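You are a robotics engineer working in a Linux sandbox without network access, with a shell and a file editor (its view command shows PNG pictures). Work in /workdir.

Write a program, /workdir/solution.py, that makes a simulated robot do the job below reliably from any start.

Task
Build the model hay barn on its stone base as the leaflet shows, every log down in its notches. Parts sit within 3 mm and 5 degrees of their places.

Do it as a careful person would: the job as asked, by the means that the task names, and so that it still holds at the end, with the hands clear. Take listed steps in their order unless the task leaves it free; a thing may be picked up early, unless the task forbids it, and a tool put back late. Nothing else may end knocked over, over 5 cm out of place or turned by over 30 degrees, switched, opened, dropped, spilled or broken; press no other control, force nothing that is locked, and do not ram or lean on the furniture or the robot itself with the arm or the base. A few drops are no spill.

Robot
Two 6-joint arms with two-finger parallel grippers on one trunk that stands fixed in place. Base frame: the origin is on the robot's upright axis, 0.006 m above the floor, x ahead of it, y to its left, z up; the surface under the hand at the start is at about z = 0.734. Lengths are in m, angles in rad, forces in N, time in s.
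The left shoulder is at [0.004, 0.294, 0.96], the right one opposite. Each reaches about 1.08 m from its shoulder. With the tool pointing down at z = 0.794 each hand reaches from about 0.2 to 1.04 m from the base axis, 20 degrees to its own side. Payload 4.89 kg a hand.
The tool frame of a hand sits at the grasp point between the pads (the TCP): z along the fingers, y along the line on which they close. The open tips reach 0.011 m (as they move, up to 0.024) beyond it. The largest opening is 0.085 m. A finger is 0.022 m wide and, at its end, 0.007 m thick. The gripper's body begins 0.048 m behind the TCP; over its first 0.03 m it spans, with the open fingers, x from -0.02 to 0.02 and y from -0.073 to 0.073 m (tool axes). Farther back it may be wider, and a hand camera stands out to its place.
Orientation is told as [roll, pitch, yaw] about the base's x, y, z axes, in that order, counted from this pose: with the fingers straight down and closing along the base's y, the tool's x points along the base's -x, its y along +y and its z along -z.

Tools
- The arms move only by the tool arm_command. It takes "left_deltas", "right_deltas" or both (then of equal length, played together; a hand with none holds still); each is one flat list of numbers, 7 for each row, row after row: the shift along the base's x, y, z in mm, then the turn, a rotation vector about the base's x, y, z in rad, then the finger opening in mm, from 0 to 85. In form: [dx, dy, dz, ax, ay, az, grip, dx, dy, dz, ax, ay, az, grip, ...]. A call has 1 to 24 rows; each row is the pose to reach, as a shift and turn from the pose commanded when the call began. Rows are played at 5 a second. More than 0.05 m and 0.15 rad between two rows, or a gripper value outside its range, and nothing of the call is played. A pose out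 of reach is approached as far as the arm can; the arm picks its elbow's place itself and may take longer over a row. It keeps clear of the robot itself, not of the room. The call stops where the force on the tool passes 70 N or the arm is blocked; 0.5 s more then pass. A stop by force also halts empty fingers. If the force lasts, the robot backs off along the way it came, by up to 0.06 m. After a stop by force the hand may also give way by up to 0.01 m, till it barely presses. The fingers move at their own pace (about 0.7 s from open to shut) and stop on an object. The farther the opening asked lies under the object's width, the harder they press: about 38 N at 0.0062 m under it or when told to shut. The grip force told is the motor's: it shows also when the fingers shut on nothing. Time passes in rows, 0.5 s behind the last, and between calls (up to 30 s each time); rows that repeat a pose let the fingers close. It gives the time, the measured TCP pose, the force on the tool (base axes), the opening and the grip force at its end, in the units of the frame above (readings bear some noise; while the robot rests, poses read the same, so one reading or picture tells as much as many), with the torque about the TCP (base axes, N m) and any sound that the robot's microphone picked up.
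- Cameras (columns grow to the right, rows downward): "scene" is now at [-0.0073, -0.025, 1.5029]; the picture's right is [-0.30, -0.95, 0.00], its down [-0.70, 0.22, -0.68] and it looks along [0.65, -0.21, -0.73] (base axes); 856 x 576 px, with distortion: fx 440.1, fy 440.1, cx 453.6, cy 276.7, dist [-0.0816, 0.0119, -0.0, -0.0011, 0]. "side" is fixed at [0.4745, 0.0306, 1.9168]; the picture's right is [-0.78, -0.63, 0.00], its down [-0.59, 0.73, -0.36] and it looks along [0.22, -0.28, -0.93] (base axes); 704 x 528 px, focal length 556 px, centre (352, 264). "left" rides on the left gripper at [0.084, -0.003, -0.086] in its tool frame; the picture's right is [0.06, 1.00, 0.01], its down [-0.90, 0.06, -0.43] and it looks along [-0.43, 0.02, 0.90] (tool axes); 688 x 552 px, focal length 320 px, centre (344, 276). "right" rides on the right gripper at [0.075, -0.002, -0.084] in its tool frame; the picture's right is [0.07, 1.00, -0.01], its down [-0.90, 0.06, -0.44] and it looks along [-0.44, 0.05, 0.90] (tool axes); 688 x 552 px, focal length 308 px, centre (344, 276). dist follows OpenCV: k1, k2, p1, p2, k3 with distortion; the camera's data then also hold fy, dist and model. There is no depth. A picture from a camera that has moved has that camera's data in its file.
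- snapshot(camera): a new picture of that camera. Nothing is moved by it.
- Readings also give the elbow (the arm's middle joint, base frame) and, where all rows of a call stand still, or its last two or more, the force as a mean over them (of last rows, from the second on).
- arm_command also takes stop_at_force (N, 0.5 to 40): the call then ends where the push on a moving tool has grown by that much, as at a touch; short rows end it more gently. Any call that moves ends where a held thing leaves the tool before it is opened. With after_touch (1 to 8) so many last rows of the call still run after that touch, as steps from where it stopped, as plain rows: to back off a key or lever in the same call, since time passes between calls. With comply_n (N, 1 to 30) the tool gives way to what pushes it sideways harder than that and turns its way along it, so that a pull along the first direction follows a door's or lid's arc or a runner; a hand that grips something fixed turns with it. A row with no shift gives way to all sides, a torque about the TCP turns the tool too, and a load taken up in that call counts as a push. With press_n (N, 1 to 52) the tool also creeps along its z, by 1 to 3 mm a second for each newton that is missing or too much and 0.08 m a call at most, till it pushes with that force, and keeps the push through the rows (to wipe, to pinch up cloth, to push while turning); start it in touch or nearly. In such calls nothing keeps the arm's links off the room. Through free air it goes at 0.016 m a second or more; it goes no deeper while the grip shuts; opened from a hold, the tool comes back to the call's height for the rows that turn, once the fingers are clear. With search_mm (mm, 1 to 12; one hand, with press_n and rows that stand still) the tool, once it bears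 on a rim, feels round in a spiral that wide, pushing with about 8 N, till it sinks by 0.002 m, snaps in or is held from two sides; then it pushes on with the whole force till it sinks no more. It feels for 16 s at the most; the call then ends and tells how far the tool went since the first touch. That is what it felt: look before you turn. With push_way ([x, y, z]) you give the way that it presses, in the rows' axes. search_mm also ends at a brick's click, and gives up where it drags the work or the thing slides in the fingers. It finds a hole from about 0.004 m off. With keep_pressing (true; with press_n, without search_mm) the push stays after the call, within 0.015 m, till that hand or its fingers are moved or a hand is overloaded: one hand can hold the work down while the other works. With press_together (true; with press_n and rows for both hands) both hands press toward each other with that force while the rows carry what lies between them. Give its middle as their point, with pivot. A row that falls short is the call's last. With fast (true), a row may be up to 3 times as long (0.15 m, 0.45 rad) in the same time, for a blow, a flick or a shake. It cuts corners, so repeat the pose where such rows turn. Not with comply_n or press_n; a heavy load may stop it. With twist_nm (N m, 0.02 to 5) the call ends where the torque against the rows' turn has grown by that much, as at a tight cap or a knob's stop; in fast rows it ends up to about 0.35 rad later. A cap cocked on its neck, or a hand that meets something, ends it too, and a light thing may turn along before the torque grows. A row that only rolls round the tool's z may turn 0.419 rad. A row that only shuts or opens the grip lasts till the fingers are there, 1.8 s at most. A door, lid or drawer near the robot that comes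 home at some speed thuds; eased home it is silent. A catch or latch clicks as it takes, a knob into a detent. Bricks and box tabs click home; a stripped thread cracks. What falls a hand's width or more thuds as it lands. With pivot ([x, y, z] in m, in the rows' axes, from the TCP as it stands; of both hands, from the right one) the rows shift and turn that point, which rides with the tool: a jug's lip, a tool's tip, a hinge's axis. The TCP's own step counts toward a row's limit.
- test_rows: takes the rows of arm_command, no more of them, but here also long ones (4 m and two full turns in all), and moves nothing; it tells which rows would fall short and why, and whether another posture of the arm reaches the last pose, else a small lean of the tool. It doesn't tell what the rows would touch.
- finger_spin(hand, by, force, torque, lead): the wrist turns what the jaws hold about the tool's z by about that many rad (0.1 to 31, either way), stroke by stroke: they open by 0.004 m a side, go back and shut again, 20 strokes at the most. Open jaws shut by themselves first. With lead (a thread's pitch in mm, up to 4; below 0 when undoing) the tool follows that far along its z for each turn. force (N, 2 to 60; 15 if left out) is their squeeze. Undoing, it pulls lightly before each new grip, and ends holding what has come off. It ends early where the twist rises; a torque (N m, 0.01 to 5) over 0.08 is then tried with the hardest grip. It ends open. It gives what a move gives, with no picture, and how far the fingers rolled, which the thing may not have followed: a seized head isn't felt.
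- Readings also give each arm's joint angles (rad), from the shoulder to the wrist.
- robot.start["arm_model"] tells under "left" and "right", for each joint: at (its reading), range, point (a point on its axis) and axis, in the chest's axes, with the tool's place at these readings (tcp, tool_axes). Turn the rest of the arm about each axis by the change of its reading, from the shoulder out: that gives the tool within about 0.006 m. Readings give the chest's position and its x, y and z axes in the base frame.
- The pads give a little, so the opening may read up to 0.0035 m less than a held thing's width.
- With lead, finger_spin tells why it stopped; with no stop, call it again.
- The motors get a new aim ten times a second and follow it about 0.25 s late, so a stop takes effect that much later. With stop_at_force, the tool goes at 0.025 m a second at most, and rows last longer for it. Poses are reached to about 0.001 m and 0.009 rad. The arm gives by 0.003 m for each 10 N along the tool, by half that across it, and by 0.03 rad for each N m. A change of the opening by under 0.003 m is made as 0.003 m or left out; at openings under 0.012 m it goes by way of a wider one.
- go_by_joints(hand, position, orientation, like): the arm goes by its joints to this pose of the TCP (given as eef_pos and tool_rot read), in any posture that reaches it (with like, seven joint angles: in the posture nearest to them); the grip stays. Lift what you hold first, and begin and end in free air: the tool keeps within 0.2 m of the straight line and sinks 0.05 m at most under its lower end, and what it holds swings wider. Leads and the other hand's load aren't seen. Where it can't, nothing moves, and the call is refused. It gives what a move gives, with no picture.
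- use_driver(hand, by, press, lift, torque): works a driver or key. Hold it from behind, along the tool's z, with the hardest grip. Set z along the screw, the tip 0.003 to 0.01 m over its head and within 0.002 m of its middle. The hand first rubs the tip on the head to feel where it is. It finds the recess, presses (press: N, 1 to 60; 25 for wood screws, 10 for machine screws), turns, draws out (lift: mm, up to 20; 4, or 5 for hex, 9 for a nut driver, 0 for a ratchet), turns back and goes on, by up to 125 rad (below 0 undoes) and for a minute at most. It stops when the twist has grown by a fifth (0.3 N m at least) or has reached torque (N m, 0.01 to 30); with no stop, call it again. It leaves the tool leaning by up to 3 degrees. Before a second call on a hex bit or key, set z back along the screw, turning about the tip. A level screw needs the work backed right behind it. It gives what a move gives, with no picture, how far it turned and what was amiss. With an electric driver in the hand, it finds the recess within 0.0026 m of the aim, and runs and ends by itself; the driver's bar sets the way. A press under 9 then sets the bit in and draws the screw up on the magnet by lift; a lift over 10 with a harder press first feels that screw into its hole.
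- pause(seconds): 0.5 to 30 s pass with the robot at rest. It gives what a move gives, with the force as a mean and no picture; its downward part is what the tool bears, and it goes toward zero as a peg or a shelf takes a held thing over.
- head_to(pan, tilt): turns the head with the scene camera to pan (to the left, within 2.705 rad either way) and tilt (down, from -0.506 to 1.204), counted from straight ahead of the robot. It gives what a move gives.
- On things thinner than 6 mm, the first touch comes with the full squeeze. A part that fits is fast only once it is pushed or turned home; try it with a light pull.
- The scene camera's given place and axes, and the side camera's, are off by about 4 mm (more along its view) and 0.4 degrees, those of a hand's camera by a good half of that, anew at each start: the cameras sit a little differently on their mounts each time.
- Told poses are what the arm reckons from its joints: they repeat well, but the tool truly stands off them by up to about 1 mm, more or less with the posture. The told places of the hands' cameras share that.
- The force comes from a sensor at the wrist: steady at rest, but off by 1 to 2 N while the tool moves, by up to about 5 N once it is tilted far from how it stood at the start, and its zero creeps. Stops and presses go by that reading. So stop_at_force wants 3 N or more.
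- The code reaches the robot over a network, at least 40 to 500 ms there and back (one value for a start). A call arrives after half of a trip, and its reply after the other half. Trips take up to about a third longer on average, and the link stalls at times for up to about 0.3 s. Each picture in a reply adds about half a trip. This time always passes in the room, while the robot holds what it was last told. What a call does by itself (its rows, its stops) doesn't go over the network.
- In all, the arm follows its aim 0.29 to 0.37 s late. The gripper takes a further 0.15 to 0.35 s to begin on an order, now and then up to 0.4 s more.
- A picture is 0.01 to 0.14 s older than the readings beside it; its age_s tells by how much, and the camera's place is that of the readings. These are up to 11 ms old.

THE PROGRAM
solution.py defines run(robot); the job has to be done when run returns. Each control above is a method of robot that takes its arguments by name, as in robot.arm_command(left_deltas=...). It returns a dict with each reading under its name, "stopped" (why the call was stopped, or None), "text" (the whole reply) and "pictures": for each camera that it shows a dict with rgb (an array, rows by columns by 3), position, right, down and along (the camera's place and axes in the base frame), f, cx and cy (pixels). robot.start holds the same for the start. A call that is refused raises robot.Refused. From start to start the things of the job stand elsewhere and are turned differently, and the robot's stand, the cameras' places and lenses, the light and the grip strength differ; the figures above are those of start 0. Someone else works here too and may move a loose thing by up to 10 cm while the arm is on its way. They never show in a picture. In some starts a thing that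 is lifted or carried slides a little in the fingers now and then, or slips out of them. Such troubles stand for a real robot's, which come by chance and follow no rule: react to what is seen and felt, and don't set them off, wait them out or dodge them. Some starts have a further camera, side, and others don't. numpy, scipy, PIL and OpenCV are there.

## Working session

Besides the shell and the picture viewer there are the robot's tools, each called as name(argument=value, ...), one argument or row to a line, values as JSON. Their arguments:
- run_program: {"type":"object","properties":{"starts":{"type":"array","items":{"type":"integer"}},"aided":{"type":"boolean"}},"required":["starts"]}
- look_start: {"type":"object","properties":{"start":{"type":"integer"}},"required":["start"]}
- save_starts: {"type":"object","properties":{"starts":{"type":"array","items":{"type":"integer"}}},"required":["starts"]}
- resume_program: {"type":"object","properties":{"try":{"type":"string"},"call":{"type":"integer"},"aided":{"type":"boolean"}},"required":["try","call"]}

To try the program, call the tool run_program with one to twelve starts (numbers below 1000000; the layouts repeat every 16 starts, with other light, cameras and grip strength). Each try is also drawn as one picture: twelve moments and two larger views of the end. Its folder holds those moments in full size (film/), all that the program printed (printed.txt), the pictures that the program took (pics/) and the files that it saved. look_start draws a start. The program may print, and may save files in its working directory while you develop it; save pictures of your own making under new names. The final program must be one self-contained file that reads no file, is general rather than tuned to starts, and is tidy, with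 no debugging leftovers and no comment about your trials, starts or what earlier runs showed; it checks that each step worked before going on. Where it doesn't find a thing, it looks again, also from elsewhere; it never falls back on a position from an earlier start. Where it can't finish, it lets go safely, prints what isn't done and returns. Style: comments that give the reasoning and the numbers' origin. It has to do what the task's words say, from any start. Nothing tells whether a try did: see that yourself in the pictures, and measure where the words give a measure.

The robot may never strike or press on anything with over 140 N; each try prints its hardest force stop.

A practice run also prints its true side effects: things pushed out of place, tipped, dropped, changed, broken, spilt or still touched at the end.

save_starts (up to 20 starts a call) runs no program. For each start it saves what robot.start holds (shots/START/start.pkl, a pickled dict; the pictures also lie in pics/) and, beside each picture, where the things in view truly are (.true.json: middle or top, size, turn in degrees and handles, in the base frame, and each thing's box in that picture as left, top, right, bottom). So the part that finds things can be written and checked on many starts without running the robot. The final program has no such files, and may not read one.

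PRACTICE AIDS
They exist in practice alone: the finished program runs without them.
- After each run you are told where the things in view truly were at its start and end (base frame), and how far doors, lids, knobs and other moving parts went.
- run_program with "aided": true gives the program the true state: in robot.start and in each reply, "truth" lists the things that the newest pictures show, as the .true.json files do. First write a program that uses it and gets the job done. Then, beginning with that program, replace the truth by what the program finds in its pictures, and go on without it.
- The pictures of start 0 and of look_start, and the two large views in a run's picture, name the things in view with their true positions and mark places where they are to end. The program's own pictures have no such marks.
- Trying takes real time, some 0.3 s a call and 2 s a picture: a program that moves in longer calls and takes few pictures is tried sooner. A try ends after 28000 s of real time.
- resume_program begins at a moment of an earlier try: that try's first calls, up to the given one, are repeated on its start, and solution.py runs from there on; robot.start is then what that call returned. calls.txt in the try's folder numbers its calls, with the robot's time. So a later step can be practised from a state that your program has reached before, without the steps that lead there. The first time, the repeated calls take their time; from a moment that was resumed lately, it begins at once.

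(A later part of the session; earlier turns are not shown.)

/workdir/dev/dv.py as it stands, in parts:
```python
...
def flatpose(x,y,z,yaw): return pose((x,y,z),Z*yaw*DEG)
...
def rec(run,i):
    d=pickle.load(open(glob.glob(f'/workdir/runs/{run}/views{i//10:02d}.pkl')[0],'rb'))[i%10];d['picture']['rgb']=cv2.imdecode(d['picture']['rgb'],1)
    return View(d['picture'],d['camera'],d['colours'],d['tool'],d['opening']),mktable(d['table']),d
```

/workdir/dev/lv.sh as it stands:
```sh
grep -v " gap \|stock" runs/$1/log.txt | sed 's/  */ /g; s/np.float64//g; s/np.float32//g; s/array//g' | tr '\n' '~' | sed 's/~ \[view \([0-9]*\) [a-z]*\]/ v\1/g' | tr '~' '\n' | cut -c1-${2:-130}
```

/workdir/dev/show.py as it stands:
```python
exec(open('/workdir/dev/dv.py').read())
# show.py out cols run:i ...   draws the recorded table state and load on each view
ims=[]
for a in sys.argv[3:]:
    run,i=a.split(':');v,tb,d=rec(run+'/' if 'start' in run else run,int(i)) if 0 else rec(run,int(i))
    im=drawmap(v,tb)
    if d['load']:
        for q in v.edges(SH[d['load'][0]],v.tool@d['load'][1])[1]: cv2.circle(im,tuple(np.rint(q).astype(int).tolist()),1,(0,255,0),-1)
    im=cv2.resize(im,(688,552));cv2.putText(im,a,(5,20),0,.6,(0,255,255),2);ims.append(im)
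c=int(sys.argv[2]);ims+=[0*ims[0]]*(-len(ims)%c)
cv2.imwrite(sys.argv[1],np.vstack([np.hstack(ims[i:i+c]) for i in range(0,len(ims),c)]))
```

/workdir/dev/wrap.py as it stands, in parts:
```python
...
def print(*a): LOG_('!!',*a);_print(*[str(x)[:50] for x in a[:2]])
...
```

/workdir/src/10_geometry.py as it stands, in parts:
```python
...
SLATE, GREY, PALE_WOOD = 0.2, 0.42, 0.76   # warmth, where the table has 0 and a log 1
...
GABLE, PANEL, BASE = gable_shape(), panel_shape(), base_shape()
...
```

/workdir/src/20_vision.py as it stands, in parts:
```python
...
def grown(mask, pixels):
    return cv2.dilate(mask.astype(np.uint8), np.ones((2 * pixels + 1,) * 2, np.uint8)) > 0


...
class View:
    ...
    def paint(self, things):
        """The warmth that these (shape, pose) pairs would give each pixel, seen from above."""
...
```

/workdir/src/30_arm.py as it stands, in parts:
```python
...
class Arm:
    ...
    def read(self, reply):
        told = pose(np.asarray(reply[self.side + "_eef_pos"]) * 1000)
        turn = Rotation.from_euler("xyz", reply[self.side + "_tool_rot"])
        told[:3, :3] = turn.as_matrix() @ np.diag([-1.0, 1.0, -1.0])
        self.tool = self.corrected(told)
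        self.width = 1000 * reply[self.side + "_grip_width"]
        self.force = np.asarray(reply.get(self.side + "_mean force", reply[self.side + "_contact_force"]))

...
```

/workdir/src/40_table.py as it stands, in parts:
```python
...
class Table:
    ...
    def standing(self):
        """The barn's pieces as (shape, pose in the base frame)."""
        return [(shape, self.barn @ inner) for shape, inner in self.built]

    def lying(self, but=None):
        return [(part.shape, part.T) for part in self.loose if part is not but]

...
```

run_program(
  starts=[215,216,217,218,219,220,221,222,223],
)

```text
start 215: the program ran to its end; ended at 755 s after 343 calls; force stops 0; side effects: none; picture: runs/018_start215/film.png
truly, at the start (base frame, m): barn base middle [0.598, -0.173, 0.766], turned -18.0 degrees; short log middle [1.019, -0.518, 0.761], turned 180.0 degrees; short log middle [0.741, -0.007, 0.761], turned -179.0 degrees; long log middle [0.966, -0.467, 0.761], turned 10.0 degrees; long log middle [0.724, -0.37, 0.761], turned 10.0 degrees; short log middle [0.694, 0.176, 0.761], turned -166.0 degrees; short log middle [0.726, 0.111, 0.761], turned 7.0 degrees; long log middle [0.741, -0.311, 0.761], turned 15.0 degrees; long log middle [0.884, -0.634, 0.761], turned 180.0 degrees; short log middle [0.659, -0.434, 0.761], turned -5.0 degrees; short log middle [0.728, -0.478, 0.761], turned 4.0 degrees; long log middle [0.732, -0.532, 0.761], turned -168.0 degrees; long log middle [0.711, 0.059, 0.761], turned 13.0 degrees; long log middle [0.828, -0.581, 0.761], turned 179.0 degrees; gable middle [0.597, 0.233, 0.772], turned -1.0 degrees; roof panel middle [0.928, 0.185, 0.76], turned 34.0 degrees
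truly, at the end (base frame, m): barn base middle [0.598, -0.173, 0.766], turned -18.0 degrees; short log middle [0.66, -0.193, 0.828], turned -107.0 degrees; short log middle [0.66, -0.194, 0.782], turned -108.0 degrees; long log middle [0.611, -0.131, 0.839], turned -18.0 degrees; long log middle [0.611, -0.132, 0.794], turned -18.0 degrees; short log middle [0.535, -0.154, 0.828], turned -108.0 degrees; short log middle [0.535, -0.153, 0.805], turned 72.0 degrees; long log middle [0.584, -0.215, 0.794], turned -18.0 degrees; long log middle [0.584, -0.215, 0.839], turned 162.0 degrees; short log middle [0.535, -0.153, 0.782], turned 72.0 degrees; short log middle [0.66, -0.194, 0.805], turned 72.0 degrees; long log middle [0.584, -0.215, 0.816], turned 162.0 degrees; long log middle [0.598, -0.173, 0.884], turned -18.0 degrees; long log middle [0.611, -0.132, 0.816], turned 162.0 degrees; gable middle [0.534, -0.153, 0.862], turned -108.0 degrees; roof panel middle [0.582, -0.224, 0.877], turned -18.0 degrees
a long log slipped out
The barn is built.

start 216: the program ran to its end; ended at 678 s after 322 calls; force stops 0; side effects: none; picture: runs/018_start216/film.png
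truly, at the start (base frame, m): barn base middle [0.7, -0.203, 0.754], turned -154.0 degrees; short log middle [0.964, -0.623, 0.749], turned -147.0 degrees; short log middle [0.932, -0.492, 0.749], turned 168.0 degrees; long log middle [0.594, -0.667, 0.749], turned -179.0 degrees; long log middle [0.722, -0.414, 0.749], turned 14.0 degrees; short log middle [0.604, -0.606, 0.749], turned 175.0 degrees; short log middle [0.67, 0.035, 0.749], turned 1.0 degrees; long log middle [0.826, -0.338, 0.749], turned -2.0 degrees; long log middle [0.651, 0.141, 0.749], turned 3.0 degrees; short log middle [0.753, -0.497, 0.749], turned -172.0 degrees; short log middle [0.673, -0.559, 0.749], turned -16.0 degrees; long log middle [0.767, -0.67, 0.749], turned 60.0 degrees; long log middle [0.67, 0.089, 0.749], turned -175.0 degrees; long log middle [0.727, -0.045, 0.749], turned 9.0 degrees; gable middle [0.73, 0.331, 0.76], turned -167.0 degrees; roof panel middle [1.022, 0.129, 0.748], turned -162.0 degrees
truly, at the end (base frame, m): barn base middle [0.7, -0.203, 0.754], turned -154.0 degrees; short log middle [0.76, -0.175, 0.816], turned 115.0 degrees; short log middle [0.76, -0.175, 0.793], turned 115.0 degrees; long log middle [0.719, -0.243, 0.827], turned -155.0 degrees; long log middle [0.719, -0.243, 0.804], turned 25.0 degrees; short log middle [0.64, -0.231, 0.816], turned 115.0 degrees; short log middle [0.641, -0.231, 0.77], turned -65.0 degrees; long log middle [0.719, -0.243, 0.782], turned 25.0 degrees; long log middle [0.681, -0.163, 0.827], turned 25.0 degrees; short log middle [0.76, -0.175, 0.77], turned 115.0 degrees; short log middle [0.64, -0.231, 0.793], turned -65.0 degrees; long log middle [0.7, -0.203, 0.872], turned 25.0 degrees; long log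 middle [0.681, -0.163, 0.804], turned -155.0 degrees; long log middle [0.682, -0.163, 0.782], turned 25.0 degrees; gable middle [0.759, -0.175, 0.85], turned 115.0 degrees; roof panel middle [0.677, -0.155, 0.865], turned -155.0 degrees
the short log is 2.3 mm off its place
The barn is built.

start 217: the program ran to its end; ended at 889 s after 433 calls; force stops 0; side effects: none; picture: runs/018_start217/film.png
truly, at the start (base frame, m): barn base middle [0.641, -0.212, 0.755], turned 75.0 degrees; short log middle [0.662, -0.482, 0.749], turned -7.0 degrees; short log middle [0.879, -0.74, 0.749], turned 160.0 degrees; long log middle [0.792, -0.677, 0.749], turned 4.0 degrees; long log middle [0.867, -0.618, 0.749], turned -17.0 degrees; short log middle [0.841, -0.468, 0.749], turned -68.0 degrees; short log middle [0.613, -0.402, 0.749], turned -178.0 degrees; long log middle [0.644, -0.756, 0.749], turned 163.0 degrees; long log middle [0.717, 0.106, 0.749], turned -6.0 degrees; short log middle [0.747, 0.005, 0.749], turned -176.0 degrees; short log middle [0.767, 0.058, 0.749], turned -4.0 degrees; long log middle [0.693, -0.547, 0.749], turned -1.0 degrees; long log middle [0.556, -0.649, 0.749], turned -9.0 degrees; long log middle [0.745, -0.065, 0.749], turned -9.0 degrees; gable middle [0.796, 0.155, 0.761], turned -12.0 degrees; roof panel middle [0.991, 0.118, 0.748], turned -129.0 degrees
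truly, at the end (base frame, m): barn base middle [0.641, -0.212, 0.755], turned 75.0 degrees; short log middle [0.625, -0.277, 0.794], turned -15.0 degrees; short log middle [0.66, -0.149, 0.816], turned 165.0 degrees; long log middle [0.685, -0.225, 0.828], turned 75.0 degrees; long log middle [0.685, -0.224, 0.805], turned 75.0 degrees; short log middle [0.625, -0.276, 0.816], turned -15.0 degrees; short log middle [0.624, -0.276, 0.771], turned 165.0 degrees; long log middle [0.6, -0.201, 0.828], turned -105.0 degrees; long log middle [0.599, -0.201, 0.782], turned -105.0 degrees; short log middle [0.658, -0.148, 0.771], turned 165.0 degrees; short log middle [0.659, -0.149, 0.794], turned -15.0 degrees; long log middle [0.642, -0.213, 0.873], turned 75.0 degrees; long log middle [0.6, -0.201, 0.805], turned 75.0 degrees; long log middle [0.684, -0.224, 0.782], turned 75.0 degrees; gable middle [0.66, -0.149, 0.85], turned -16.0 degrees; roof panel middle [0.59, -0.199, 0.866], turned 75.0 degrees
a long log slipped out
a long log slipped out
the roof panel is 3.3 mm off its place
the roof panel is 3.0 mm off its place
The barn is built.

start 218: the program ran to its end; ended at 645 s after 313 calls; force stops 0; side effects: none; picture: runs/018_start218/film.png
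truly, at the start (base frame, m): barn base middle [0.612, 0.061, 0.747], turned 13.0 degrees; short log middle [0.998, -0.243, 0.742], turned -14.0 degrees; short log middle [0.533, -0.251, 0.742], turned 179.0 degrees; long log middle [0.773, -0.465, 0.742], turned -156.0 degrees; long log middle [0.852, -0.178, 0.742], turned -81.0 degrees; short log middle [0.665, 0.406, 0.742], turned 3.0 degrees; short log middle [0.72, -0.406, 0.742], turned 9.0 degrees; long log middle [0.711, -0.131, 0.742], turned -3.0 degrees; long log middle [1.033, -0.432, 0.742], turned 174.0 degrees; short log middle [0.696, -0.179, 0.742], turned -9.0 degrees; short log middle [0.687, 0.225, 0.742], turned 180.0 degrees; long log middle [0.673, 0.338, 0.742], turned 9.0 degrees; long log middle [0.689, 0.271, 0.742], turned -1.0 degrees; long log middle [0.738, -0.299, 0.742], turned -163.0 degrees; gable middle [0.513, 0.302, 0.753], turned 78.0 degrees; roof panel middle [0.883, 0.397, 0.741], turned 92.0 degrees
truly, at the end (base frame, m): barn base middle [0.612, 0.061, 0.747], turned 13.0 degrees; short log middle [0.677, 0.076, 0.808], turned 103.0 degrees; short log middle [0.548, 0.047, 0.786], turned 103.0 degrees; long log middle [0.602, 0.104, 0.82], turned -167.0 degrees; long log middle [0.622, 0.018, 0.82], turned 13.0 degrees; short log middle [0.676, 0.076, 0.786], turned -77.0 degrees; short log middle [0.548, 0.046, 0.808], turned 103.0 degrees; long log middle [0.621, 0.018, 0.774], turned 13.0 degrees; long log middle [0.612, 0.061, 0.865], turned -167.0 degrees; short log middle [0.547, 0.046, 0.763], turned -77.0 degrees; short log middle [0.676, 0.075, 0.763], turned 103.0 degrees; long log middle [0.602, 0.104, 0.797], turned 13.0 degrees; long log middle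 [0.602, 0.104, 0.774], turned 13.0 degrees; long log middle [0.622, 0.018, 0.797], turned -167.0 degrees; gable middle [0.548, 0.046, 0.842], turned 103.0 degrees; roof panel middle [0.6, 0.113, 0.858], turned 13.0 degrees
The barn is built.

start 219: the program ran to its end; ended at 760 s after 361 calls; force stops 0; side effects: none; picture: runs/018_start219/film.png
truly, at the start (base frame, m): barn base middle [0.654, -0.172, 0.759], turned -179.0 degrees; short log middle [0.984, -0.525, 0.754], turned 13.0 degrees; short log middle [0.777, -0.593, 0.754], turned -34.0 degrees; long log middle [0.777, -0.381, 0.754], turned 20.0 degrees; long log middle [0.81, -0.297, 0.754], turned 0.0 degrees; short log middle [0.691, 0.078, 0.754], turned -170.0 degrees; short log middle [0.619, -0.648, 0.754], turned 96.0 degrees; long log middle [1.059, -0.375, 0.754], turned -179.0 degrees; long log middle [0.744, 0.204, 0.754], turned 9.0 degrees; short log middle [0.964, -0.607, 0.754], turned 20.0 degrees; short log middle [0.682, 0.019, 0.754], turned 0.0 degrees; long log middle [0.699, 0.131, 0.754], turned 9.0 degrees; long log middle [1.041, -0.453, 0.754], turned 1.0 degrees; long log middle [0.76, -0.482, 0.754], turned -156.0 degrees; gable middle [0.749, 0.283, 0.765], turned 23.0 degrees; roof panel middle [0.966, 0.283, 0.753], turned -105.0 degrees
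truly, at the end (base frame, m): barn base middle [0.654, -0.172, 0.759], turned -179.0 degrees; short log middle [0.719, -0.171, 0.82], turned 91.0 degrees; short log middle [0.719, -0.171, 0.798], turned 91.0 degrees; long log middle [0.654, -0.216, 0.809], turned 1.0 degrees; long log middle [0.654, -0.216, 0.786], turned 1.0 degrees; short log middle [0.587, -0.173, 0.775], turned 91.0 degrees; short log middle [0.587, -0.173, 0.798], turned -89.0 degrees; long log middle [0.653, -0.172, 0.877], turned -179.0 degrees; long log middle [0.652, -0.128, 0.809], turned 1.0 degrees; short log middle [0.587, -0.173, 0.82], turned 91.0 degrees; short log middle [0.719, -0.171, 0.775], turned -89.0 degrees; long log middle [0.653, -0.128, 0.786], turned 1.0 degrees; long log middle [0.653, -0.128, 0.832], turned 1.0 degrees; long log middle [0.654, -0.216, 0.832], turned -179.0 degrees; gable middle [0.587, -0.173, 0.854], turned -89.0 degrees; roof panel middle [0.654, -0.226, 0.87], turned -179.0 degrees
a roof panel slipped out
a roof panel slipped out
The barn is built.

start 220: the program ran to its end; ended at 910 s after 438 calls; force stops 0; side effects: none; picture: runs/018_start220/film.png
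truly, at the start (base frame, m): barn base middle [0.768, -0.138, 0.749], turned -105.0 degrees; short log middle [0.894, -0.573, 0.743], turned 69.0 degrees; short log middle [0.773, 0.056, 0.743], turned 179.0 degrees; long log middle [1.025, -0.42, 0.743], turned -29.0 degrees; long log middle [0.692, -0.37, 0.743], turned 165.0 degrees; short log middle [0.686, 0.126, 0.743], turned 26.0 degrees; short log middle [0.569, -0.494, 0.743], turned 25.0 degrees; long log middle [0.689, -0.31, 0.743], turned -13.0 degrees; long log middle [0.83, 0.2, 0.743], turned -8.0 degrees; short log middle [0.918, -0.459, 0.743], turned 5.0 degrees; short log middle [0.722, -0.467, 0.743], turned -10.0 degrees; long log middle [0.823, 0.367, 0.743], turned -180.0 degrees; long log middle [1.091, -0.542, 0.743], turned -151.0 degrees; long log middle [0.716, -0.556, 0.743], turned 177.0 degrees; gable middle [0.882, 0.243, 0.754], turned -5.0 degrees; roof panel middle [0.973, 0.039, 0.742], turned -91.0 degrees
truly, at the end (base frame, m): barn base middle [0.768, -0.138, 0.749], turned -105.0 degrees; short log middle [0.786, -0.075, 0.81], turned -15.0 degrees; short log middle [0.785, -0.075, 0.765], turned 165.0 degrees; long log middle [0.811, -0.15, 0.822], turned 75.0 degrees; long log middle [0.811, -0.151, 0.776], turned -105.0 degrees; short log middle [0.786, -0.075, 0.788], turned -15.0 degrees; short log middle [0.752, -0.202, 0.81], turned -15.0 degrees; long log middle [0.726, -0.127, 0.776], turned 75.0 degrees; long log middle [0.726, -0.127, 0.799], turned -105.0 degrees; short log middle [0.752, -0.203, 0.788], turned -15.0 degrees; short log middle [0.751, -0.203, 0.765], turned -15.0 degrees; long log middle [0.726, -0.128, 0.822], turned 75.0 degrees;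 long log middle [0.769, -0.139, 0.867], turned -105.0 degrees; long log middle [0.811, -0.15, 0.799], turned -105.0 degrees; gable middle [0.786, -0.075, 0.844], turned -15.0 degrees; roof panel middle [0.82, -0.153, 0.86], turned -105.0 degrees
a long log slipped out
a long log slipped out
a long log slipped out
a roof panel slipped out
The barn is built.

start 221: the program ran to its end; ended at 622 s after 334 calls; force stops 0; side effects: none; picture: runs/018_start221/film.png
truly, at the start (base frame, m): barn base middle [0.656, -0.274, 0.763], turned -5.0 degrees; short log middle [0.843, -0.522, 0.758], turned 50.0 degrees; short log middle [0.724, 0.074, 0.758], turned 3.0 degrees; long log middle [0.648, -0.629, 0.758], turned 8.0 degrees; long log middle [0.661, -0.502, 0.758], turned -18.0 degrees; short log middle [0.65, -0.565, 0.758], turned 2.0 degrees; short log middle [0.559, -0.736, 0.758], turned -132.0 degrees; long log middle [0.589, -0.407, 0.758], turned -16.0 degrees; long log middle [0.829, -0.749, 0.758], turned 148.0 degrees; short log middle [0.937, -0.7, 0.758], turned -86.0 degrees; short log middle [0.712, -0.855, 0.758], turned 3.0 degrees; long log middle [0.709, -0.007, 0.758], turned -10.0 degrees; long log middle [0.714, -0.05, 0.758], turned -11.0 degrees; long log middle [0.745, -0.138, 0.758], turned -11.0 degrees; gable middle [0.747, 0.144, 0.769], turned -12.0 degrees; roof panel middle [0.969, 0.021, 0.757], turned -41.0 degrees
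truly, at the end (base frame, m): barn base middle [0.656, -0.274, 0.763], turned -5.0 degrees; short log middle [0.722, -0.28, 0.802], turned 85.0 degrees; short log middle [0.59, -0.268, 0.78], turned -95.0 degrees; long log middle [0.651, -0.318, 0.837], turned -5.0 degrees; long log middle [0.652, -0.319, 0.814], turned -5.0 degrees; short log middle [0.722, -0.28, 0.78], turned 85.0 degrees; short log middle [0.59, -0.268, 0.802], turned 85.0 degrees; long log middle [0.652, -0.318, 0.791], turned -5.0 degrees; long log middle [0.829, -0.749, 0.758], turned 148.0 degrees; short log middle [0.59, -0.269, 0.825], turned 85.0 degrees; short log middle [0.721, -0.281, 0.825], turned 85.0 degrees; long log middle [0.66, -0.23, 0.837], turned -5.0 degrees; long log middle [0.66, -0.231, 0.814], turned -5.0 degrees; long log middle [0.66, -0.23, 0.791], turned -5.0 degrees; gable middle [0.747, 0.144, 0.769], turned -12.0 degrees; roof panel middle [0.969, 0.021, 0.757], turned -41.0 degrees
Not on the barn: 1 x long log, 2 x gable, 2 x roof panel

start 222: the program ran to its end; ended at 640 s after 313 calls; force stops 0; side effects: none; picture: runs/018_start222/film.png
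truly, at the start (base frame, m): barn base middle [0.603, -0.153, 0.755], turned 3.0 degrees; short log middle [0.691, 0.137, 0.75], turned 9.0 degrees; short log middle [0.739, -0.437, 0.75], turned -16.0 degrees; long log middle [0.512, -0.51, 0.75], turned -5.0 degrees; long log middle [0.702, -0.362, 0.75], turned -18.0 degrees; short log middle [0.855, -0.644, 0.75], turned 87.0 degrees; short log middle [0.706, -0.576, 0.75], turned -16.0 degrees; long log middle [0.724, -0.296, 0.75], turned -8.0 degrees; long log middle [0.688, 0.182, 0.75], turned 4.0 degrees; short log middle [0.931, -0.376, 0.75], turned -10.0 degrees; short log middle [0.715, -0.501, 0.75], turned -2.0 degrees; long log middle [0.909, -0.527, 0.75], turned 167.0 degrees; long log middle [0.716, 0.069, 0.75], turned 9.0 degrees; long log middle [0.721, -0.004, 0.75], turned -2.0 degrees; gable middle [0.695, 0.284, 0.761], turned -19.0 degrees; roof panel middle [0.905, 0.134, 0.749], turned -105.0 degrees
truly, at the end (base frame, m): barn base middle [0.603, -0.153, 0.755], turned 3.0 degrees; short log middle [0.669, -0.15, 0.771], turned -87.0 degrees; short log middle [0.537, -0.157, 0.771], turned 93.0 degrees; long log middle [0.606, -0.197, 0.828], turned 3.0 degrees; long log middle [0.606, -0.197, 0.805], turned 3.0 degrees; short log middle [0.537, -0.156, 0.817], turned -87.0 degrees; short log middle [0.669, -0.15, 0.817], turned 93.0 degrees; long log middle [0.605, -0.197, 0.783], turned 3.0 degrees; long log middle [0.602, -0.109, 0.828], turned 3.0 degrees; short log middle [0.669, -0.149, 0.794], turned 93.0 degrees; short log middle [0.537, -0.156, 0.794], turned 93.0 degrees; long log middle [0.604, -0.153, 0.873], turned -177.0 degrees; long log middle [0.601, -0.109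, 0.805], turned 3.0 degrees; long log middle [0.6, -0.109, 0.783], turned 3.0 degrees; gable middle [0.669, -0.15, 0.851], turned -87.0 degrees; roof panel middle [0.605, -0.207, 0.867], turned 3.0 degrees
The barn is built.

start 223: the program ran to its end; ended at 654 s after 330 calls; force stops 0; side effects: none; picture: runs/018_start223/film.png
truly, at the start (base frame, m): barn base middle [0.812, -0.164, 0.764], turned -102.0 degrees; short log middle [0.794, -0.709, 0.759], turned 81.0 degrees; short log middle [0.692, -0.689, 0.759], turned 79.0 degrees; long log middle [0.703, -0.516, 0.759], turned -168.0 degrees; long log middle [0.719, -0.414, 0.759], turned -5.0 degrees; short log middle [0.838, -0.385, 0.759], turned 170.0 degrees; short log middle [0.798, -0.583, 0.759], turned -25.0 degrees; long log middle [0.942, -0.681, 0.759], turned 69.0 degrees; long log middle [0.974, -0.55, 0.759], turned 173.0 degrees; short log middle [1.025, -0.461, 0.759], turned -21.0 degrees; short log middle [0.706, 0.087, 0.759], turned -16.0 degrees; long log middle [0.935, 0.347, 0.759], turned -179.0 degrees; long log middle [0.758, 0.021, 0.759], turned 0.0 degrees; long log middle [0.64, -0.116, 0.759], turned 64.0 degrees; gable middle [0.793, 0.157, 0.77], turned -8.0 degrees; roof panel middle [1.05, 0.137, 0.758], turned 157.0 degrees
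truly, at the end (base frame, m): barn base middle [0.812, -0.164, 0.764], turned -102.0 degrees; short log middle [0.798, -0.228, 0.826], turned 168.0 degrees; short log middle [0.827, -0.099, 0.803], turned 167.0 degrees; long log middle [0.855, -0.173, 0.815], turned -102.0 degrees; long log middle [0.77, -0.154, 0.815], turned 78.0 degrees; short log middle [0.798, -0.228, 0.781], turned 168.0 degrees; short log middle [0.798, -0.228, 0.803], turned -13.0 degrees; long log middle [0.812, -0.164, 0.882], turned -103.0 degrees; long log middle [0.855, -0.173, 0.837], turned -103.0 degrees; short log middle [0.827, -0.099, 0.826], turned -13.0 degrees; short log middle [0.826, -0.099, 0.781], turned -12.0 degrees; long log middle [0.769, -0.154, 0.837], turned 77.0 degrees; long log middle [0.855, -0.173, 0.792], turned 77.0 degrees; long log middle [0.769, -0.154, 0.792], turned 77.0 degrees; gable middle [0.827, -0.099, 0.86], turned -13.0 degrees; roof panel middle [0.864, -0.175, 0.876], turned -103.0 degrees
The barn is built.
```

```bash
cd /workdir; sh dev/lv.sh 018_start221 130 | head -4;  grep -v " gap " runs/018_start221/log.txt | sed 's/  */ /g; s/np.float64//g; s/array//g' | tr '\n' '~' | sed 's/~ \[view \([0-9]*\) [a-z]*\]/ v\1/g' | tr '~' '\n' | tail -28 | cut -c1-140; echo; sh dev/lv.sh 018_start217 120 | grep -E "^(short|long|gable|roof|!!|calib)|done|base" | cut -c1-100
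```

```text
 [view 0 right]
base [ 657.5 -275. 747.3 -0. 0. 174.6] 0.91 v1 v2 v3 v4 v5 v6 v7
calibrated left 6 [ 2.5 -0.6 -0.2] [0.5 0.4] [-1.2 0.6] 0.24 v8 v9 v10 v11 v12 v13
calibrated right 6 [ 1.1 -0.2 0.2] [0. 0.4] [-0.6 1.8] 0.26 v14 v15 v16 v17 v18 v19 v20 v21 v22 v23 v24 v25 v26 v27 v28 v29 v30 v3
stock [991.7 126.3 747.3] 0 3 [] v89
stock [752.5 145.2 747.3] 0 3 [] v90
stock [508.2 164.4 747.3] 0 3 [] v91
stock [ 968.4 -170.3 747.3] 0 3 [] v92
stock [ 729.1 -151.4 747.3] 0 3 [([705.1, 213.9, 747.3])] v93
stock [ 484.9 -132.2 747.3] 0 3 [] v94
stock [ 945.8 -456.9 747.3] 0 3 [] v95
stock [ 706.6 -438. 747.3] 0 3 [] v96
stock [ 462.3 -418.8 747.3] 0 3 [] v97
stock [ 922.5 -753.4 747.3] 0 3 [] v98
stock [ 683.2 -734.6 747.3] 0 3 [] v99
stock [ 439. -715.4 747.3] 0 3 [] v100 v101 v102 v103 v104
studied [ 655.9 -274.5 747.3] 3 13 ['gable'] v105
stock [991.7 126.3 747.3] 0 3 [] v106
stock [752.5 145.2 747.3] 0 3 [] v107
stock [508.2 164.4 747.3] 0 3 [] v108
stock [ 968.4 -170.3 747.3] 0 3 [] v109
stock [ 729.1 -151.4 747.3] 0 3 [([708.1, 212.4, 747.3])] v110
stock [ 484.9 -132.2 747.3] 0 3 [] v111
stock [ 945.8 -456.9 747.3] 0 3 [] v112
stock [ 706.6 -438. 747.3] 0 3 [] v113
stock [ 462.3 -418.8 747.3] 0 3 [] v114
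stock [ 922.5 -753.4 747.3] 0 3 [] v115
stock [ 683.2 -734.6 747.3] 0 3 [] v116
stock [ 439. -715.4 747.3] 0 3 [] v117 v118 v119 v120 v121
studied [ 655.9 -274.5 747.3] 3 13 ['gable']
!! Not on the barn: 1 x long log, 2 x gable, 2 x roof panel
cpu 65.23183476599999

base [ 641.8 -211.4 738.3 -0.1 0. 74.8] 0.88 v1 v2 v3 v4 v5 v6 v7
calibrated left 6 [-1.3 1.2 0.4] [ 0.3 -0.6] [0.6 0.1] 0.26 v8 v9 v10 v11 v12 v13
calibrated right 6 [-1.2 1.2 0.2] [ 0.7 -0.1] [0.9 2.7] 0.27 v14 v15 v16 v17 v18 v19 v20
short log right (0, 0, 0, 0) [ 612. -402.] seat 110.0 v21
 base [-0.2 0.1 -0.1 0. ] 0.93 True lean [-0. 0. -0.3 -0. ] 0.93
 base [-0. -0. -0.1 -0. ] 0.87 True lean [ 0.2 -0.1 -0.4 -0. ] 0.91
 done [ 0.5 0.4 -0. 0. 0.3 0. ] 0.89 0.7
short log left (0, 0, 0, 0) [746. 5.] seat 92.2 v25
 base [ 0.3 -0.3 -0. 0. ] 0.92 True lean [ 0.3 -0.3 -0.1 0. ] 0.92
 base [-0.1 0. -0. 0. ] 0.96 True lean [-0.1 0. -0.2 0. ] 0.96
 done [ 0. -0.4 0. -0. -0.3 0. ] 0.89 0.4
long log right (0, 0, 0, 0) [745. -65.] seat 138.7 v29
 base [ 0. 0.2 0. -0.1] 0.88 True lean [ 0.2 -0.1 0.2 -0. ] 0.93
 base [ 0. 0. 0. -0.1] 0.86 True lean [ 0.3 -0.1 0.2 0.1] 0.94
 done [-0.7 -0.3 0.4 0. -0.3 0.1] 0.93 0.9
long log left (0, 0, 0, 0) [717. 106.] seat 170.2 v33
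 base [ 0. -0.2 0. 0.1] 0.91 True lean [ 0.5 -0.1 0.1 0.1] 0.94
 base [0.1 0.1 0. 0.1] 0.88 True lean [ 0.4 -0.3 -0.1 0.2] 0.9
 done [-0.1 -0.6 0.4 0.1 -0.2 0.1] 0.96 0.7
short log right (0, 0, 0, 0) [ 661. -482.] seat 202.3 v37
 base [ 0.2 -0. -0. -0. ] 0.9 True lean [ 0.4 -0.3 -0.2 0.5] 0.62
 base [ 0. 0. -0. 0.] 0.86 True lean [ 0.8 -0.7 -0.4 0.2] 0.82
 done [ 0.9 0.5 0.4 -0. 0.4 0.7] 0.9 1.7
short log left (0, 0, 0, 0) [766. 58.] seat 235.2 v42
 base [-0.3 -0. -0. 0. ] 0.89 True lean [-0. -0.7 -0.4 0. ] 0.82
 base [ 0. -0. -0. -0.] 0.92 True lean [ 0.5 -0.5 -0.3 0.2] 0.91
 done [ 0.1 -0.6 0.2 -0. -0.2 -0.2] 0.9 0.7
long log right (0, 0, 0, 0) [ 692. -547.] seat 266.5 v47
!! a long log slipped out v48 v49 v50 v51 v52
long log right (0, 0, 0, 0) [ 865. -620.] seat 323.8 v53
 base [ 0.4 0.2 0. -0.1] 0.86 True lean [ 0.3 -0.1 0.4 0.4] 0.89
 base [ 0.2 -0.1 0. -0. ] 0.87 True lean [-0.1 0.4 0.5 0.1] 0.89
 done [ 0.1 -0.8 0.6 0.2 -0.3 0.1] 0.94 1.0
long log right (0, 0, 0, 0) [ 555. -650.] seat 356.6 v57
 base [-0.6 0. 0. 0. ] 0.89 True lean [-0.4 0.6 0.3 0.2] 0.98
 base [-0.2 -0.1 0. 0. ] 0.87 True lean [ 0. 0.6 0.5 -0.1] 0.91
 done [ 0.2 0.1 0.9 -0.1 0.3 -0.2] 0.96 1.2
short log right (0, 0, 0, 0) [ 840. -468.] seat 384.6 v61
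 base [-0. 0.1 0. -0.1] 0.8 True lean [ 0.9 0.1 -0.7 -0. ] 0.81
 base [0.1 0.2 0. 0. ] 0.82 True lean [ 1. -0.3 -0.6 0.3] 0.86
 done [-0.1 0.7 0.5 -0.1 0.4 0.1] 0.88 0.9
short log right (0, 0, 0, 0) [ 878. -741.] seat 416.4 v66
 base [-0.1 0. -0. -0. ] 0.86 True lean [ 0.3 -0.5 -0.2 0.2] 0.89
 base [ 0.1 -0.1 0. -0. ] 0.87 True lean [ 0.1 -0.8 -0.2 0.1] 0.9
 done [-0.8 -0.5 0.4 0.1 -0.3 0.1] 0.91 1.1
long log right (0, 0, 0, 0) [ 791. -677.] seat 449.8 v71
 base [-0.4 -0.3 0. -0. ] 0.8 True lean [ 0.2 0.3 -0.1 0.3] 0.85
 base [ 0.3 0.1 0. -0.1] 0.84 True lean [0.9 0.4 0.1 0. ] 0.84
 done [-0.7 -0.9 0.7 -0.1 -0.4 0.2] 0.92 1.3
long log right (0, 0, 0, 0) [ 643. -757.] seat 481.8 v76
 base [-0.1 0.2 0. 0.1] 0.81 True lean [0.6 0.5 0.1 0.1] 0.95
 base [-0.1 0. 0. 0. ] 0.86 True lean [ 0.6 0.8 0. -0.1] 0.93
 done [ 0.2 0.3 0.6 0. 0.3 -0.1] 0.97 0.9
gable left (0, 0, 0, 0) [796. 155.] seat 301.4 v80
 base [ 0.3 0.1 0. -0. ] 0.8 True lean [-0.3 0.1 -0.7 -0.2] 0.9
 base [-0. 0. 0. -0.1] 0.87 True lean [-0.1 0.6 -0.6 -0. ] 0.9
 done [ 1. -0.8 0.2 -0.1 0.1 -0.3] 0.98 1.6
gable left (0, 0, 0, 0) [710. 302.] seat 542.8 v84
 base [0.1 0.1 0. 0.1] 0.86 False lean [ 0.6 0.6 -0.3 0.2] 0.89
 base [-0. 0. 0. 0.1] 0.87 True lean [ 0.4 0.6 -0.2 0.1] 0.9
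 done [-0.4 0.7 -0. 0. -0.2 0. ] 0.97 1.0
long log right (1, 0, 0, 0) [ 691. -559.] table 517.3 v88
!! a long log slipped out v92 v93 v94 v95 v96
long log left (1, 0, 0, 0) [508. 43.] table 639.7 v97
long log left (0, 0, 0, 0) [557. -4.] seat 679.0 v103
 base [ 0.2 -0.3 0. 0.1] 0.85 True lean [ 0.7 0.5 0.2 -0.1] 0.84
 base [-0. -0.2 0. 0. ] 0.82 True lean [ 0.6 0.5 0.6 -0.1] 0.92
 done [ 0.5 0.4 1. 0. -0.2 -0.1] 0.93 1.2
roof panel right (0, -14, 0, 0) [ 836. -261.] seat 698.7 v108
 base [ 0.3 -0.3 -0. 0. ] 0.85 False lean [-0.2 -3.3 0.4 -0. ] 0.89
 base [-0.2 -0.3 0. -0. ] 0.72 False lean [-0.2 -2.9 0.2 -0. ] 0.85
 done [-1. 2.7 0.8 -0.4 0. -0.3] 0.97 3.3
!! the roof panel is 3.3 mm off its place
roof panel right (0, -14, 0, 0) [ 691. -225.] seat 764.1 v112
 base [ 0.7 -0.3 -0. 0. ] 0.74 False lean [-0.3 -2.9 0.2 -0.1] 0.9
 base [-0. -0.3 0. -0.1] 0.77 False lean [ 0.1 -2.1 0.2 -0.3] 0.85
 done [-0.3 -0.2 0.7 -0.2 0.1 -0.1] 0.93 0.9
roof panel left (0, -14, 0, 0) [917. 179.] seat 820.1 v122
 base [-0. 0.4 -0. -0. ] 0.84 False lean [ 0.1 -3. 0.1 -0.2] 0.91
 base [ 0.2 0.1 0. -0.1] 0.83 True lean [ 0.2 -2.8 0.4 -0.2] 0.84
 done [ 0.2 -2.9 -1.4 -0.1 0.3 -0.1] 0.88 3.0
!! the roof panel is 3.0 mm off its place
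roof panel right (0, -14, 0, 0) [ 595. -200.] seat 792.6 v126
 base [-0.2 0.1 0. 0. ] 0.69 False lean [-0.4 -2.4 0.2 -0.3] 0.96
 base [-0.6 0.5 0. 0.1] 0.75 True lean [-0.7 -1.3 0.5 -0.3] 0.88
 done [ 0.2 -1.5 -1.2 -0.1 0.1 -0.3] 0.89 2.0 v130
base [ 641.3 -213.1 738.3 0.1 0.1 74.5] 0.82
!! The barn is built.
```

```bash
cd /workdir && python dev/show.py v/a.png 2 018_start221:89 018_start221:90 018_start221:91 018_start221:93; sh dev/lv.sh 018_start217 120 | tail -48 | grep -v "held\|pick\|gripped"
```

```text
 base [ 0.3 -0.3 -0. 0. ] 0.85 False lean [-0.2 -3.3 0.4 -0. ] 0.89
 down [-0.1 -0.2 -1.3 -0.1 0.4 -0.2] [-0.3 2.4 -1. ]
 shift [-0.4 -1.9 -0. ] [-0.5 -0.2 0.2] [-0.3 2.1 -1.6] v111
 base [-0.2 -0.3 0. -0. ] 0.72 False lean [-0.2 -2.9 0.2 -0. ] 0.85
 done [-1. 2.7 0.8 -0.4 0. -0.3] 0.97 3.3
!! the roof panel is 3.3 mm off its place
roof panel right (0, -14, 0, 0) [ 691. -225.] seat 764.1 v112
 base [ 0.7 -0.3 -0. 0. ] 0.74 False lean [-0.3 -2.9 0.2 -0.1] 0.9
 down [ 0.2 0.5 -1.1 0. 0.2 -0. ] [-0.6 2.1 0. ]
 shift [-0.1 -0.9 -0. ] [0.1 0.9 0.4] [-1. 2.3 -0.2] v115
 base [-0. -0.3 0. -0.1] 0.77 False lean [ 0.1 -2.1 0.2 -0.3] 0.85
 done [-0.3 -0.2 0.7 -0.2 0.1 -0.1] 0.93 0.9
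slide roof panel left [ 994.5 115.3 783.8 -177.1 19.8 170.6] [-77.5 63.2 0. ] v116
 touch [ 0.1 -0.1 -0.4 -0.2 0.2 -0.2] [-0.3 -0.1 0.3] [ 0.1 -1. -0.8]
 slid [-77.6 62.7 1.2] [ 1.1 -2.3 2.1] v117 v118 v119 v120 v121
 stray 10664 0.46 [('roof panel', ([917.3, 179. , 737.1, 0.3, 0. , 36.4]), 0.88)]
studied [913. 179.5 747.2] 1 17 []
roof panel left (0, -14, 0, 0) [917. 179.] seat 820.1 v122
 base [-0. 0.4 -0. -0. ] 0.84 False lean [ 0.1 -3. 0.1 -0.2] 0.91
 down [-0.1 0.8 -0.8 0.2 -0.1 0.4] [-0.8 -1.2 -0.6]
 shift [-0.4 4.9 0. ] [ 0.5 -2.5 -1.7] [ 0.3 -0.5 -1.1] v125
 base [ 0.2 0.1 0. -0.1] 0.83 True lean [ 0.2 -2.8 0.4 -0.2] 0.84
 done [ 0.2 -2.9 -1.4 -0.1 0.3 -0.1] 0.88 3.0
!! the roof panel is 3.0 mm off its place
roof panel right (0, -14, 0, 0) [ 595. -200.] seat 792.6 v126
 base [-0.2 0.1 0. 0. ] 0.69 False lean [-0.4 -2.4 0.2 -0.3] 0.96
 down [ 0.6 0.3 -0.7 0.1 0.3 -0.1] [ 1.1 -2.1 2.6]
 shift [-0.4 3.3 0. ] [-0.4 -1.7 -1.4] [ 3.4 -2.3 3.5] v129
 base [-0.6 0.5 0. 0.1] 0.75 True lean [-0.7 -1.3 0.5 -0.3] 0.88
 done [ 0.2 -1.5 -1.2 -0.1 0.1 -0.3] 0.89 2.0 v130
base [ 641.3 -213.1 738.3 0.1 0.1 74.5] 0.82
!! The barn is built.
cpu 88.30246638599999
```

View /workdir/v/a.png

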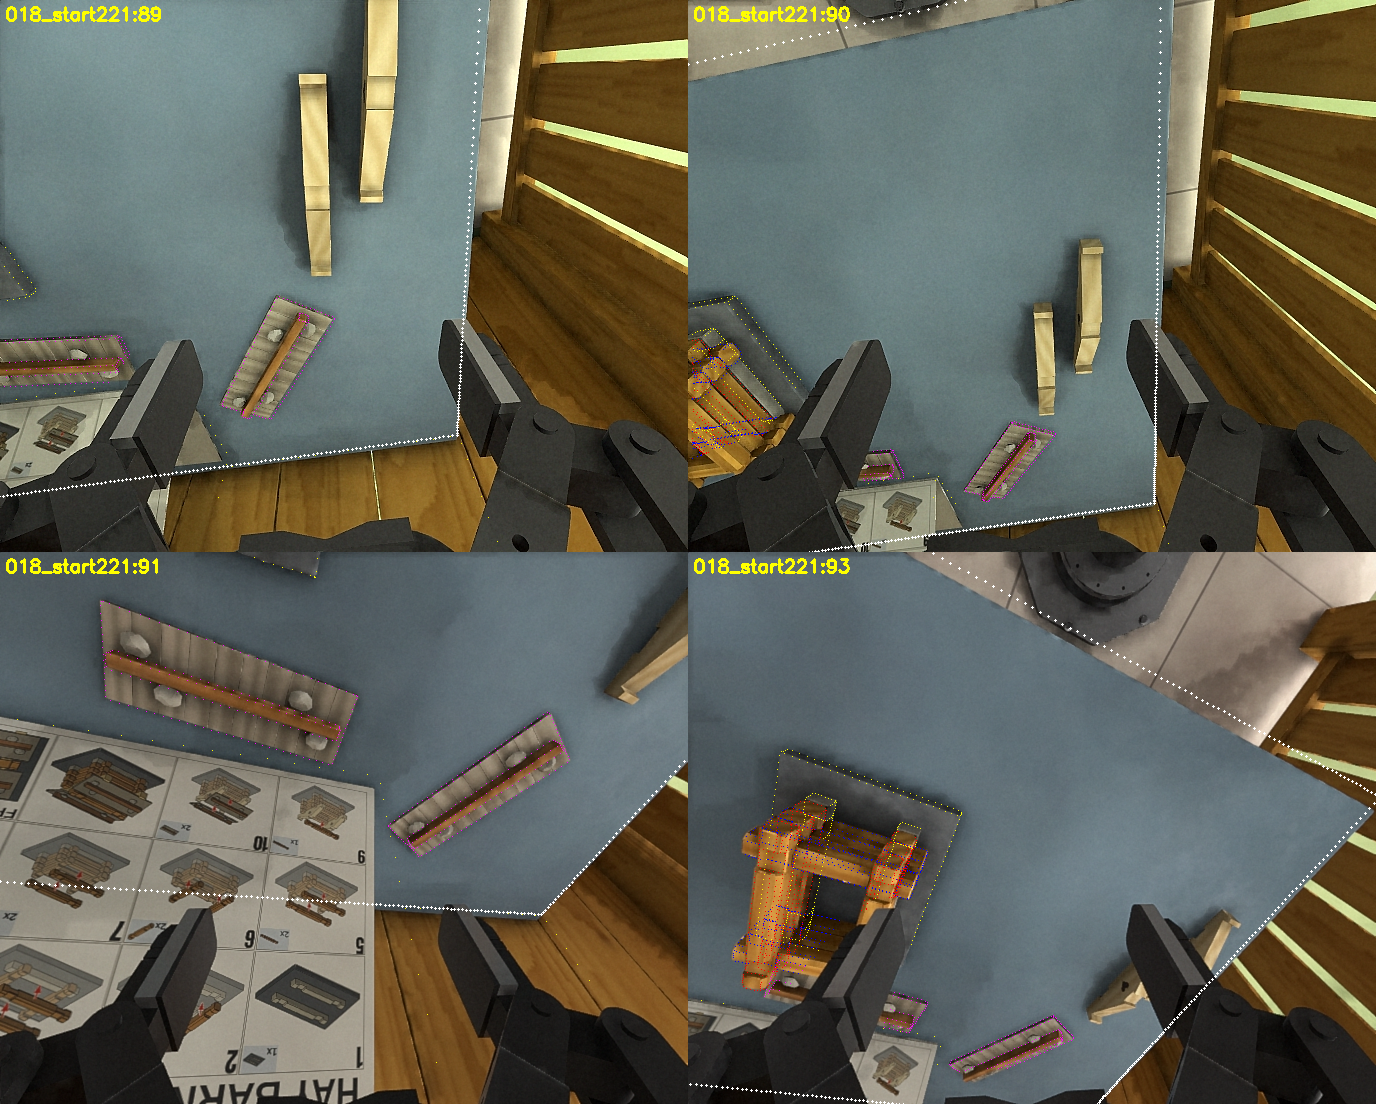

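```bash
cd /workdir && cat > dev/t28.py <<'EOF'
exec(open('/workdir/dev/dv.py').read())
for run in sorted(glob.glob('runs/01[3-9]_*')):
    if run[5:8] in('014','015'): continue
    run=run[5:];acc={}
    for i in range(1,24):
        try: v,tb,d=rec(run,i)
        except Exception as e: continue
        if d['load']: continue
        a=acc.setdefault(d['side'],dict(k=d['colours'][1]))
        things=tb.standing()+tb.lying()
        if run=='018_start221': things+=[(GABLE,flatpose(747,144,747,-12))]
        P=v.paint(things)
        for name,w in (('log',1.0),('gable',PALE_WOOD),('grey',GREY),('slate',SLATE)):
            m=~grown(abs(P-w)>1e-3,2)&v.clear
            if name=='grey': m&=v.paint(tb.standing())==0
            if m.sum()>40: a.setdefault(name,[]).extend(v.warmth[m][::3])
    print(run[:3],run[9:].rjust(3),' | '.join(f"{s[0]} k={a['k']:.2f} "+' '.join(f"{np.median(a[n]):.2f}" if n in a else ' -  ' for n in('log','gable','grey','slate')) for s,a in sorted(acc.items())))
EOF
OMP_NUM_THREADS=1 python dev/t28.py
```

```text
013  10 h k=0.34  -    -    -   0.15 | l k=0.37 0.99 0.72 0.41 0.14 | r k=0.33 0.99 0.75 0.39 0.11
013  11 h k=0.37  -    -    -   0.22 | l k=0.31 1.00 0.66 0.49 0.21 | r k=0.38 1.00 0.64 0.47 0.20
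013  12 h k=0.31  -    -    -   0.21 | l k=0.32 1.00 0.77 0.45 0.20 | r k=0.35 1.01 0.78 0.44 0.18
013  13 h k=0.33  -    -    -   0.19 | l k=0.36 1.01 0.74 0.40 0.18 | r k=0.39 0.99 0.72 0.39 0.18
013  14 h k=0.35  -    -    -   0.27 | l k=0.33 1.02 0.86 0.49 0.24 | r k=0.33 1.01 0.83 0.49 0.25
013   5 h k=0.34  -    -    -   0.17 | l k=0.29 1.00 0.74 0.43 0.17 | r k=0.31 1.00  -   0.41 0.15
013   6 h k=0.35  -    -    -   0.25 | l k=0.39 1.05 0.77 0.47 0.25 | r k=0.35 1.02 0.72 0.44 0.23
013   7 h k=0.28  -    -    -   0.20 | l k=0.29 0.99 0.85 0.47 0.18 | r k=0.29 0.98 0.92 0.45 0.20
013   8 h k=0.41  -    -    -   0.25 | l k=0.36 1.05 0.77 0.46 0.24 | r k=0.43 1.02 0.71 0.43 0.23
013   9 h k=0.35  -    -    -   0.25 | l k=0.30 1.02 0.90 0.50 0.24 | r k=0.31 1.00 0.88 0.49 0.23
016   1 h k=0.33  -    -    -   0.27 | l k=0.37 1.01 0.74 0.50 0.25 | r k=0.36 1.01 0.70 0.46 0.20
016   2 h k=0.31  -    -    -   0.20 | l k=0.37 0.95 0.68 0.42 0.18 | r k=0.36 1.00 0.70 0.43 0.18
016   4 h k=0.29  -    -    -   0.14 | l k=0.33 0.93 0.78 0.38 0.11 | r k=0.35 0.97 0.79 0.39 0.12
016   8 h k=0.41  -    -    -   0.25 | l k=0.40 0.98 0.71 0.43 0.24 | r k=0.43 1.00 0.70 0.42 0.22
017 208 h k=0.31  -    -    -   0.27 | l k=0.35 0.99 0.75 0.50 0.26 | r k=0.38 1.01 0.76 0.51 0.28
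017 209 h k=0.31  -    -    -   0.25 | l k=0.31 0.99 0.88 0.48 0.23 | r k=0.33 1.00 0.86 0.46 0.21
017 210 h k=0.42  -    -    -   0.24 | l k=0.42 0.99 0.67 0.42 0.21 | r k=0.41 0.99 0.67 0.42 0.21
017 211 h k=0.32  -    -    -   0.27 | l k=0.33 1.03 0.86 0.49 0.27 | r k=0.32 1.01 0.87 0.45 0.24
017 212 h k=0.36  -    -    -   0.32 | l k=0.36 0.97 0.70 0.48 0.23 | r k=0.36 1.02 0.75 0.54 0.28
017 213 h k=0.30  -    -    -   0.27 | l k=0.31 0.97 0.80 0.47 0.21 | r k=0.29 1.01 0.85 0.49 0.23
017 214 h k=0.32  -    -    -   0.26 | l k=0.34 0.97 0.74 0.49 0.24 | r k=0.31 1.00 0.78 0.48 0.22
017 215 h k=0.34  -    -    -   0.18 | l k=0.38 0.96 0.62 0.37 0.16 | r k=0.35 0.99 0.67 0.37 0.17
018 215 h k=0.34  -    -    -   0.18 | l k=0.38 0.96 0.63 0.38 0.16 | r k=0.35 0.99 0.65 0.36 0.16
018 216 h k=0.37  -    -    -   0.23 | l k=0.35 0.96 0.77 0.40 0.18 | r k=0.33 0.98 0.78 0.40 0.18
018 217 h k=0.35  -    -    -   0.24 | l k=0.36 0.97 0.75 0.46 0.23 | r k=0.35 0.99 0.76 0.45 0.22
018 218 h k=0.33  -    -    -   0.21 | l k=0.31 0.98 0.85 0.44 0.19 | r k=0.34 1.00 0.86 0.48 0.23
018 219 h k=0.36  -    -    -   0.20 | l k=0.43 0.96  -   0.39 0.19 | r k=0.45 1.03  -    -   0.20
018 220 h k=0.36  -    -    -   0.32 | l k=0.37 1.03 0.77 0.52 0.30 | r k=0.36 1.00 0.73 0.50 0.27
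018 221 h k=0.39  -   0.58  -   0.16 | l k=0.41 0.96 0.51 0.35 0.13 | r k=0.38 0.99 0.55 0.37 0.13
018 222 h k=0.38  -    -    -   0.19 | l k=0.43 0.95 0.62 0.39 0.17 | r k=0.36 1.02 0.65 0.42 0.18
018 223 h k=0.31  -    -    -   0.21 | l k=0.32 0.98 0.65 0.43 0.15 | r k=0.32 1.00 0.68 0.44 0.16
```

```bash
cd /workdir && cat > dev/t29.py <<'EOF'
exec(open('/workdir/dev/dv.py').read())
res=[]
for run in sorted(glob.glob('runs/01[3-9]_*')):
    if run[5:8] in('014','015'): continue
    run=run[5:];acc={}
    for i in range(1,24):
        try: v,tb,d=rec(run,i)
        except Exception as e: continue
        if d['load'] or d['side']=='head': continue
        a=acc.setdefault(d['side'],{})
        things=tb.standing()+tb.lying()
        if run=='018_start221': things+=[(GABLE,flatpose(747,144,747,-12))]
        P=v.paint(things);B=v.paint(tb.standing())>0;soft=cv2.GaussianBlur(v.rgb,(0,0),.8)
        for name,w in (('log',1.0),('gable',PALE_WOOD),('grey',GREY),('sill',GREY),('slate',SLATE)):
            m=~grown(abs(P-w)>1e-3,2)&v.clear
            if name=='grey': m&=~B
            if name=='sill': m&=B
            if m.sum()>40: a.setdefault(name,[]).extend(soft[m][::3]/np.mean(d['colours'][0]))
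    for s,a in acc.items():
        res.append((run,s,{n:np.median(np.c_[(c[:,0]-c[:,1])/(c.sum(1)+.17),(c[:,1]-c[:,2])/(c.sum(1)+.17),c.mean(1)],0) for n,c in ((n,np.array(c)) for n,c in a.items())}))
pickle.dump(res,open('/tmp/col.pkl','wb'))
im=np.full((700,1000,3),255,np.uint8);C=dict(log=(0,80,220),gable=(0,170,0),grey=(200,0,200),sill=(200,120,0),slate=(0,0,0))
for run,s,a in res:
    for n,c in a.items(): cv2.circle(im,(int(50+c[0]*3000),int(650-c[1]*3000)),6 if run.endswith('221') else 3,C[n],-1)
for k in range(7): cv2.putText(im,f'{k*.05:.2f}',(30+k*150,690),0,.5,(0,0,0));cv2.putText(im,f'{k*.05:.2f}',(0,655-k*150),0,.5,(0,0,0))
cv2.imwrite('v/a.png',im)
for n in C: print(n,np.percentile([a[n] for _,_,a in res if n in a],[0,50,100],axis=0).T.round(3).tolist())
print('gable/log',np.percentile([a['gable']/a['log'] for _,_,a in res if 'gable' in a],[0,50,100],axis=0).T.round(2).tolist())
EOF
OMP_NUM_THREADS=1 python dev/t29.py
```

```text
log [[0.167, 0.2, 0.257], [0.103, 0.149, 0.212], [0.656, 0.91, 1.266]]
gable [[0.094, 0.128, 0.177], [0.079, 0.131, 0.164], [0.519, 1.045, 1.856]]
grey [[0.061, 0.087, 0.118], [0.039, 0.072, 0.091], [0.704, 0.979, 1.203]]
sill [[0.046, 0.072, 0.103], [0.031, 0.063, 0.083], [0.776, 1.335, 1.784]]
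slate [[0.022, 0.04, 0.062], [-0.002, 0.035, 0.055], [0.554, 0.76, 1.012]]
gable/log [[0.48, 0.65, 0.85], [0.57, 0.88, 1.26], [0.52, 1.12, 1.89]]
```

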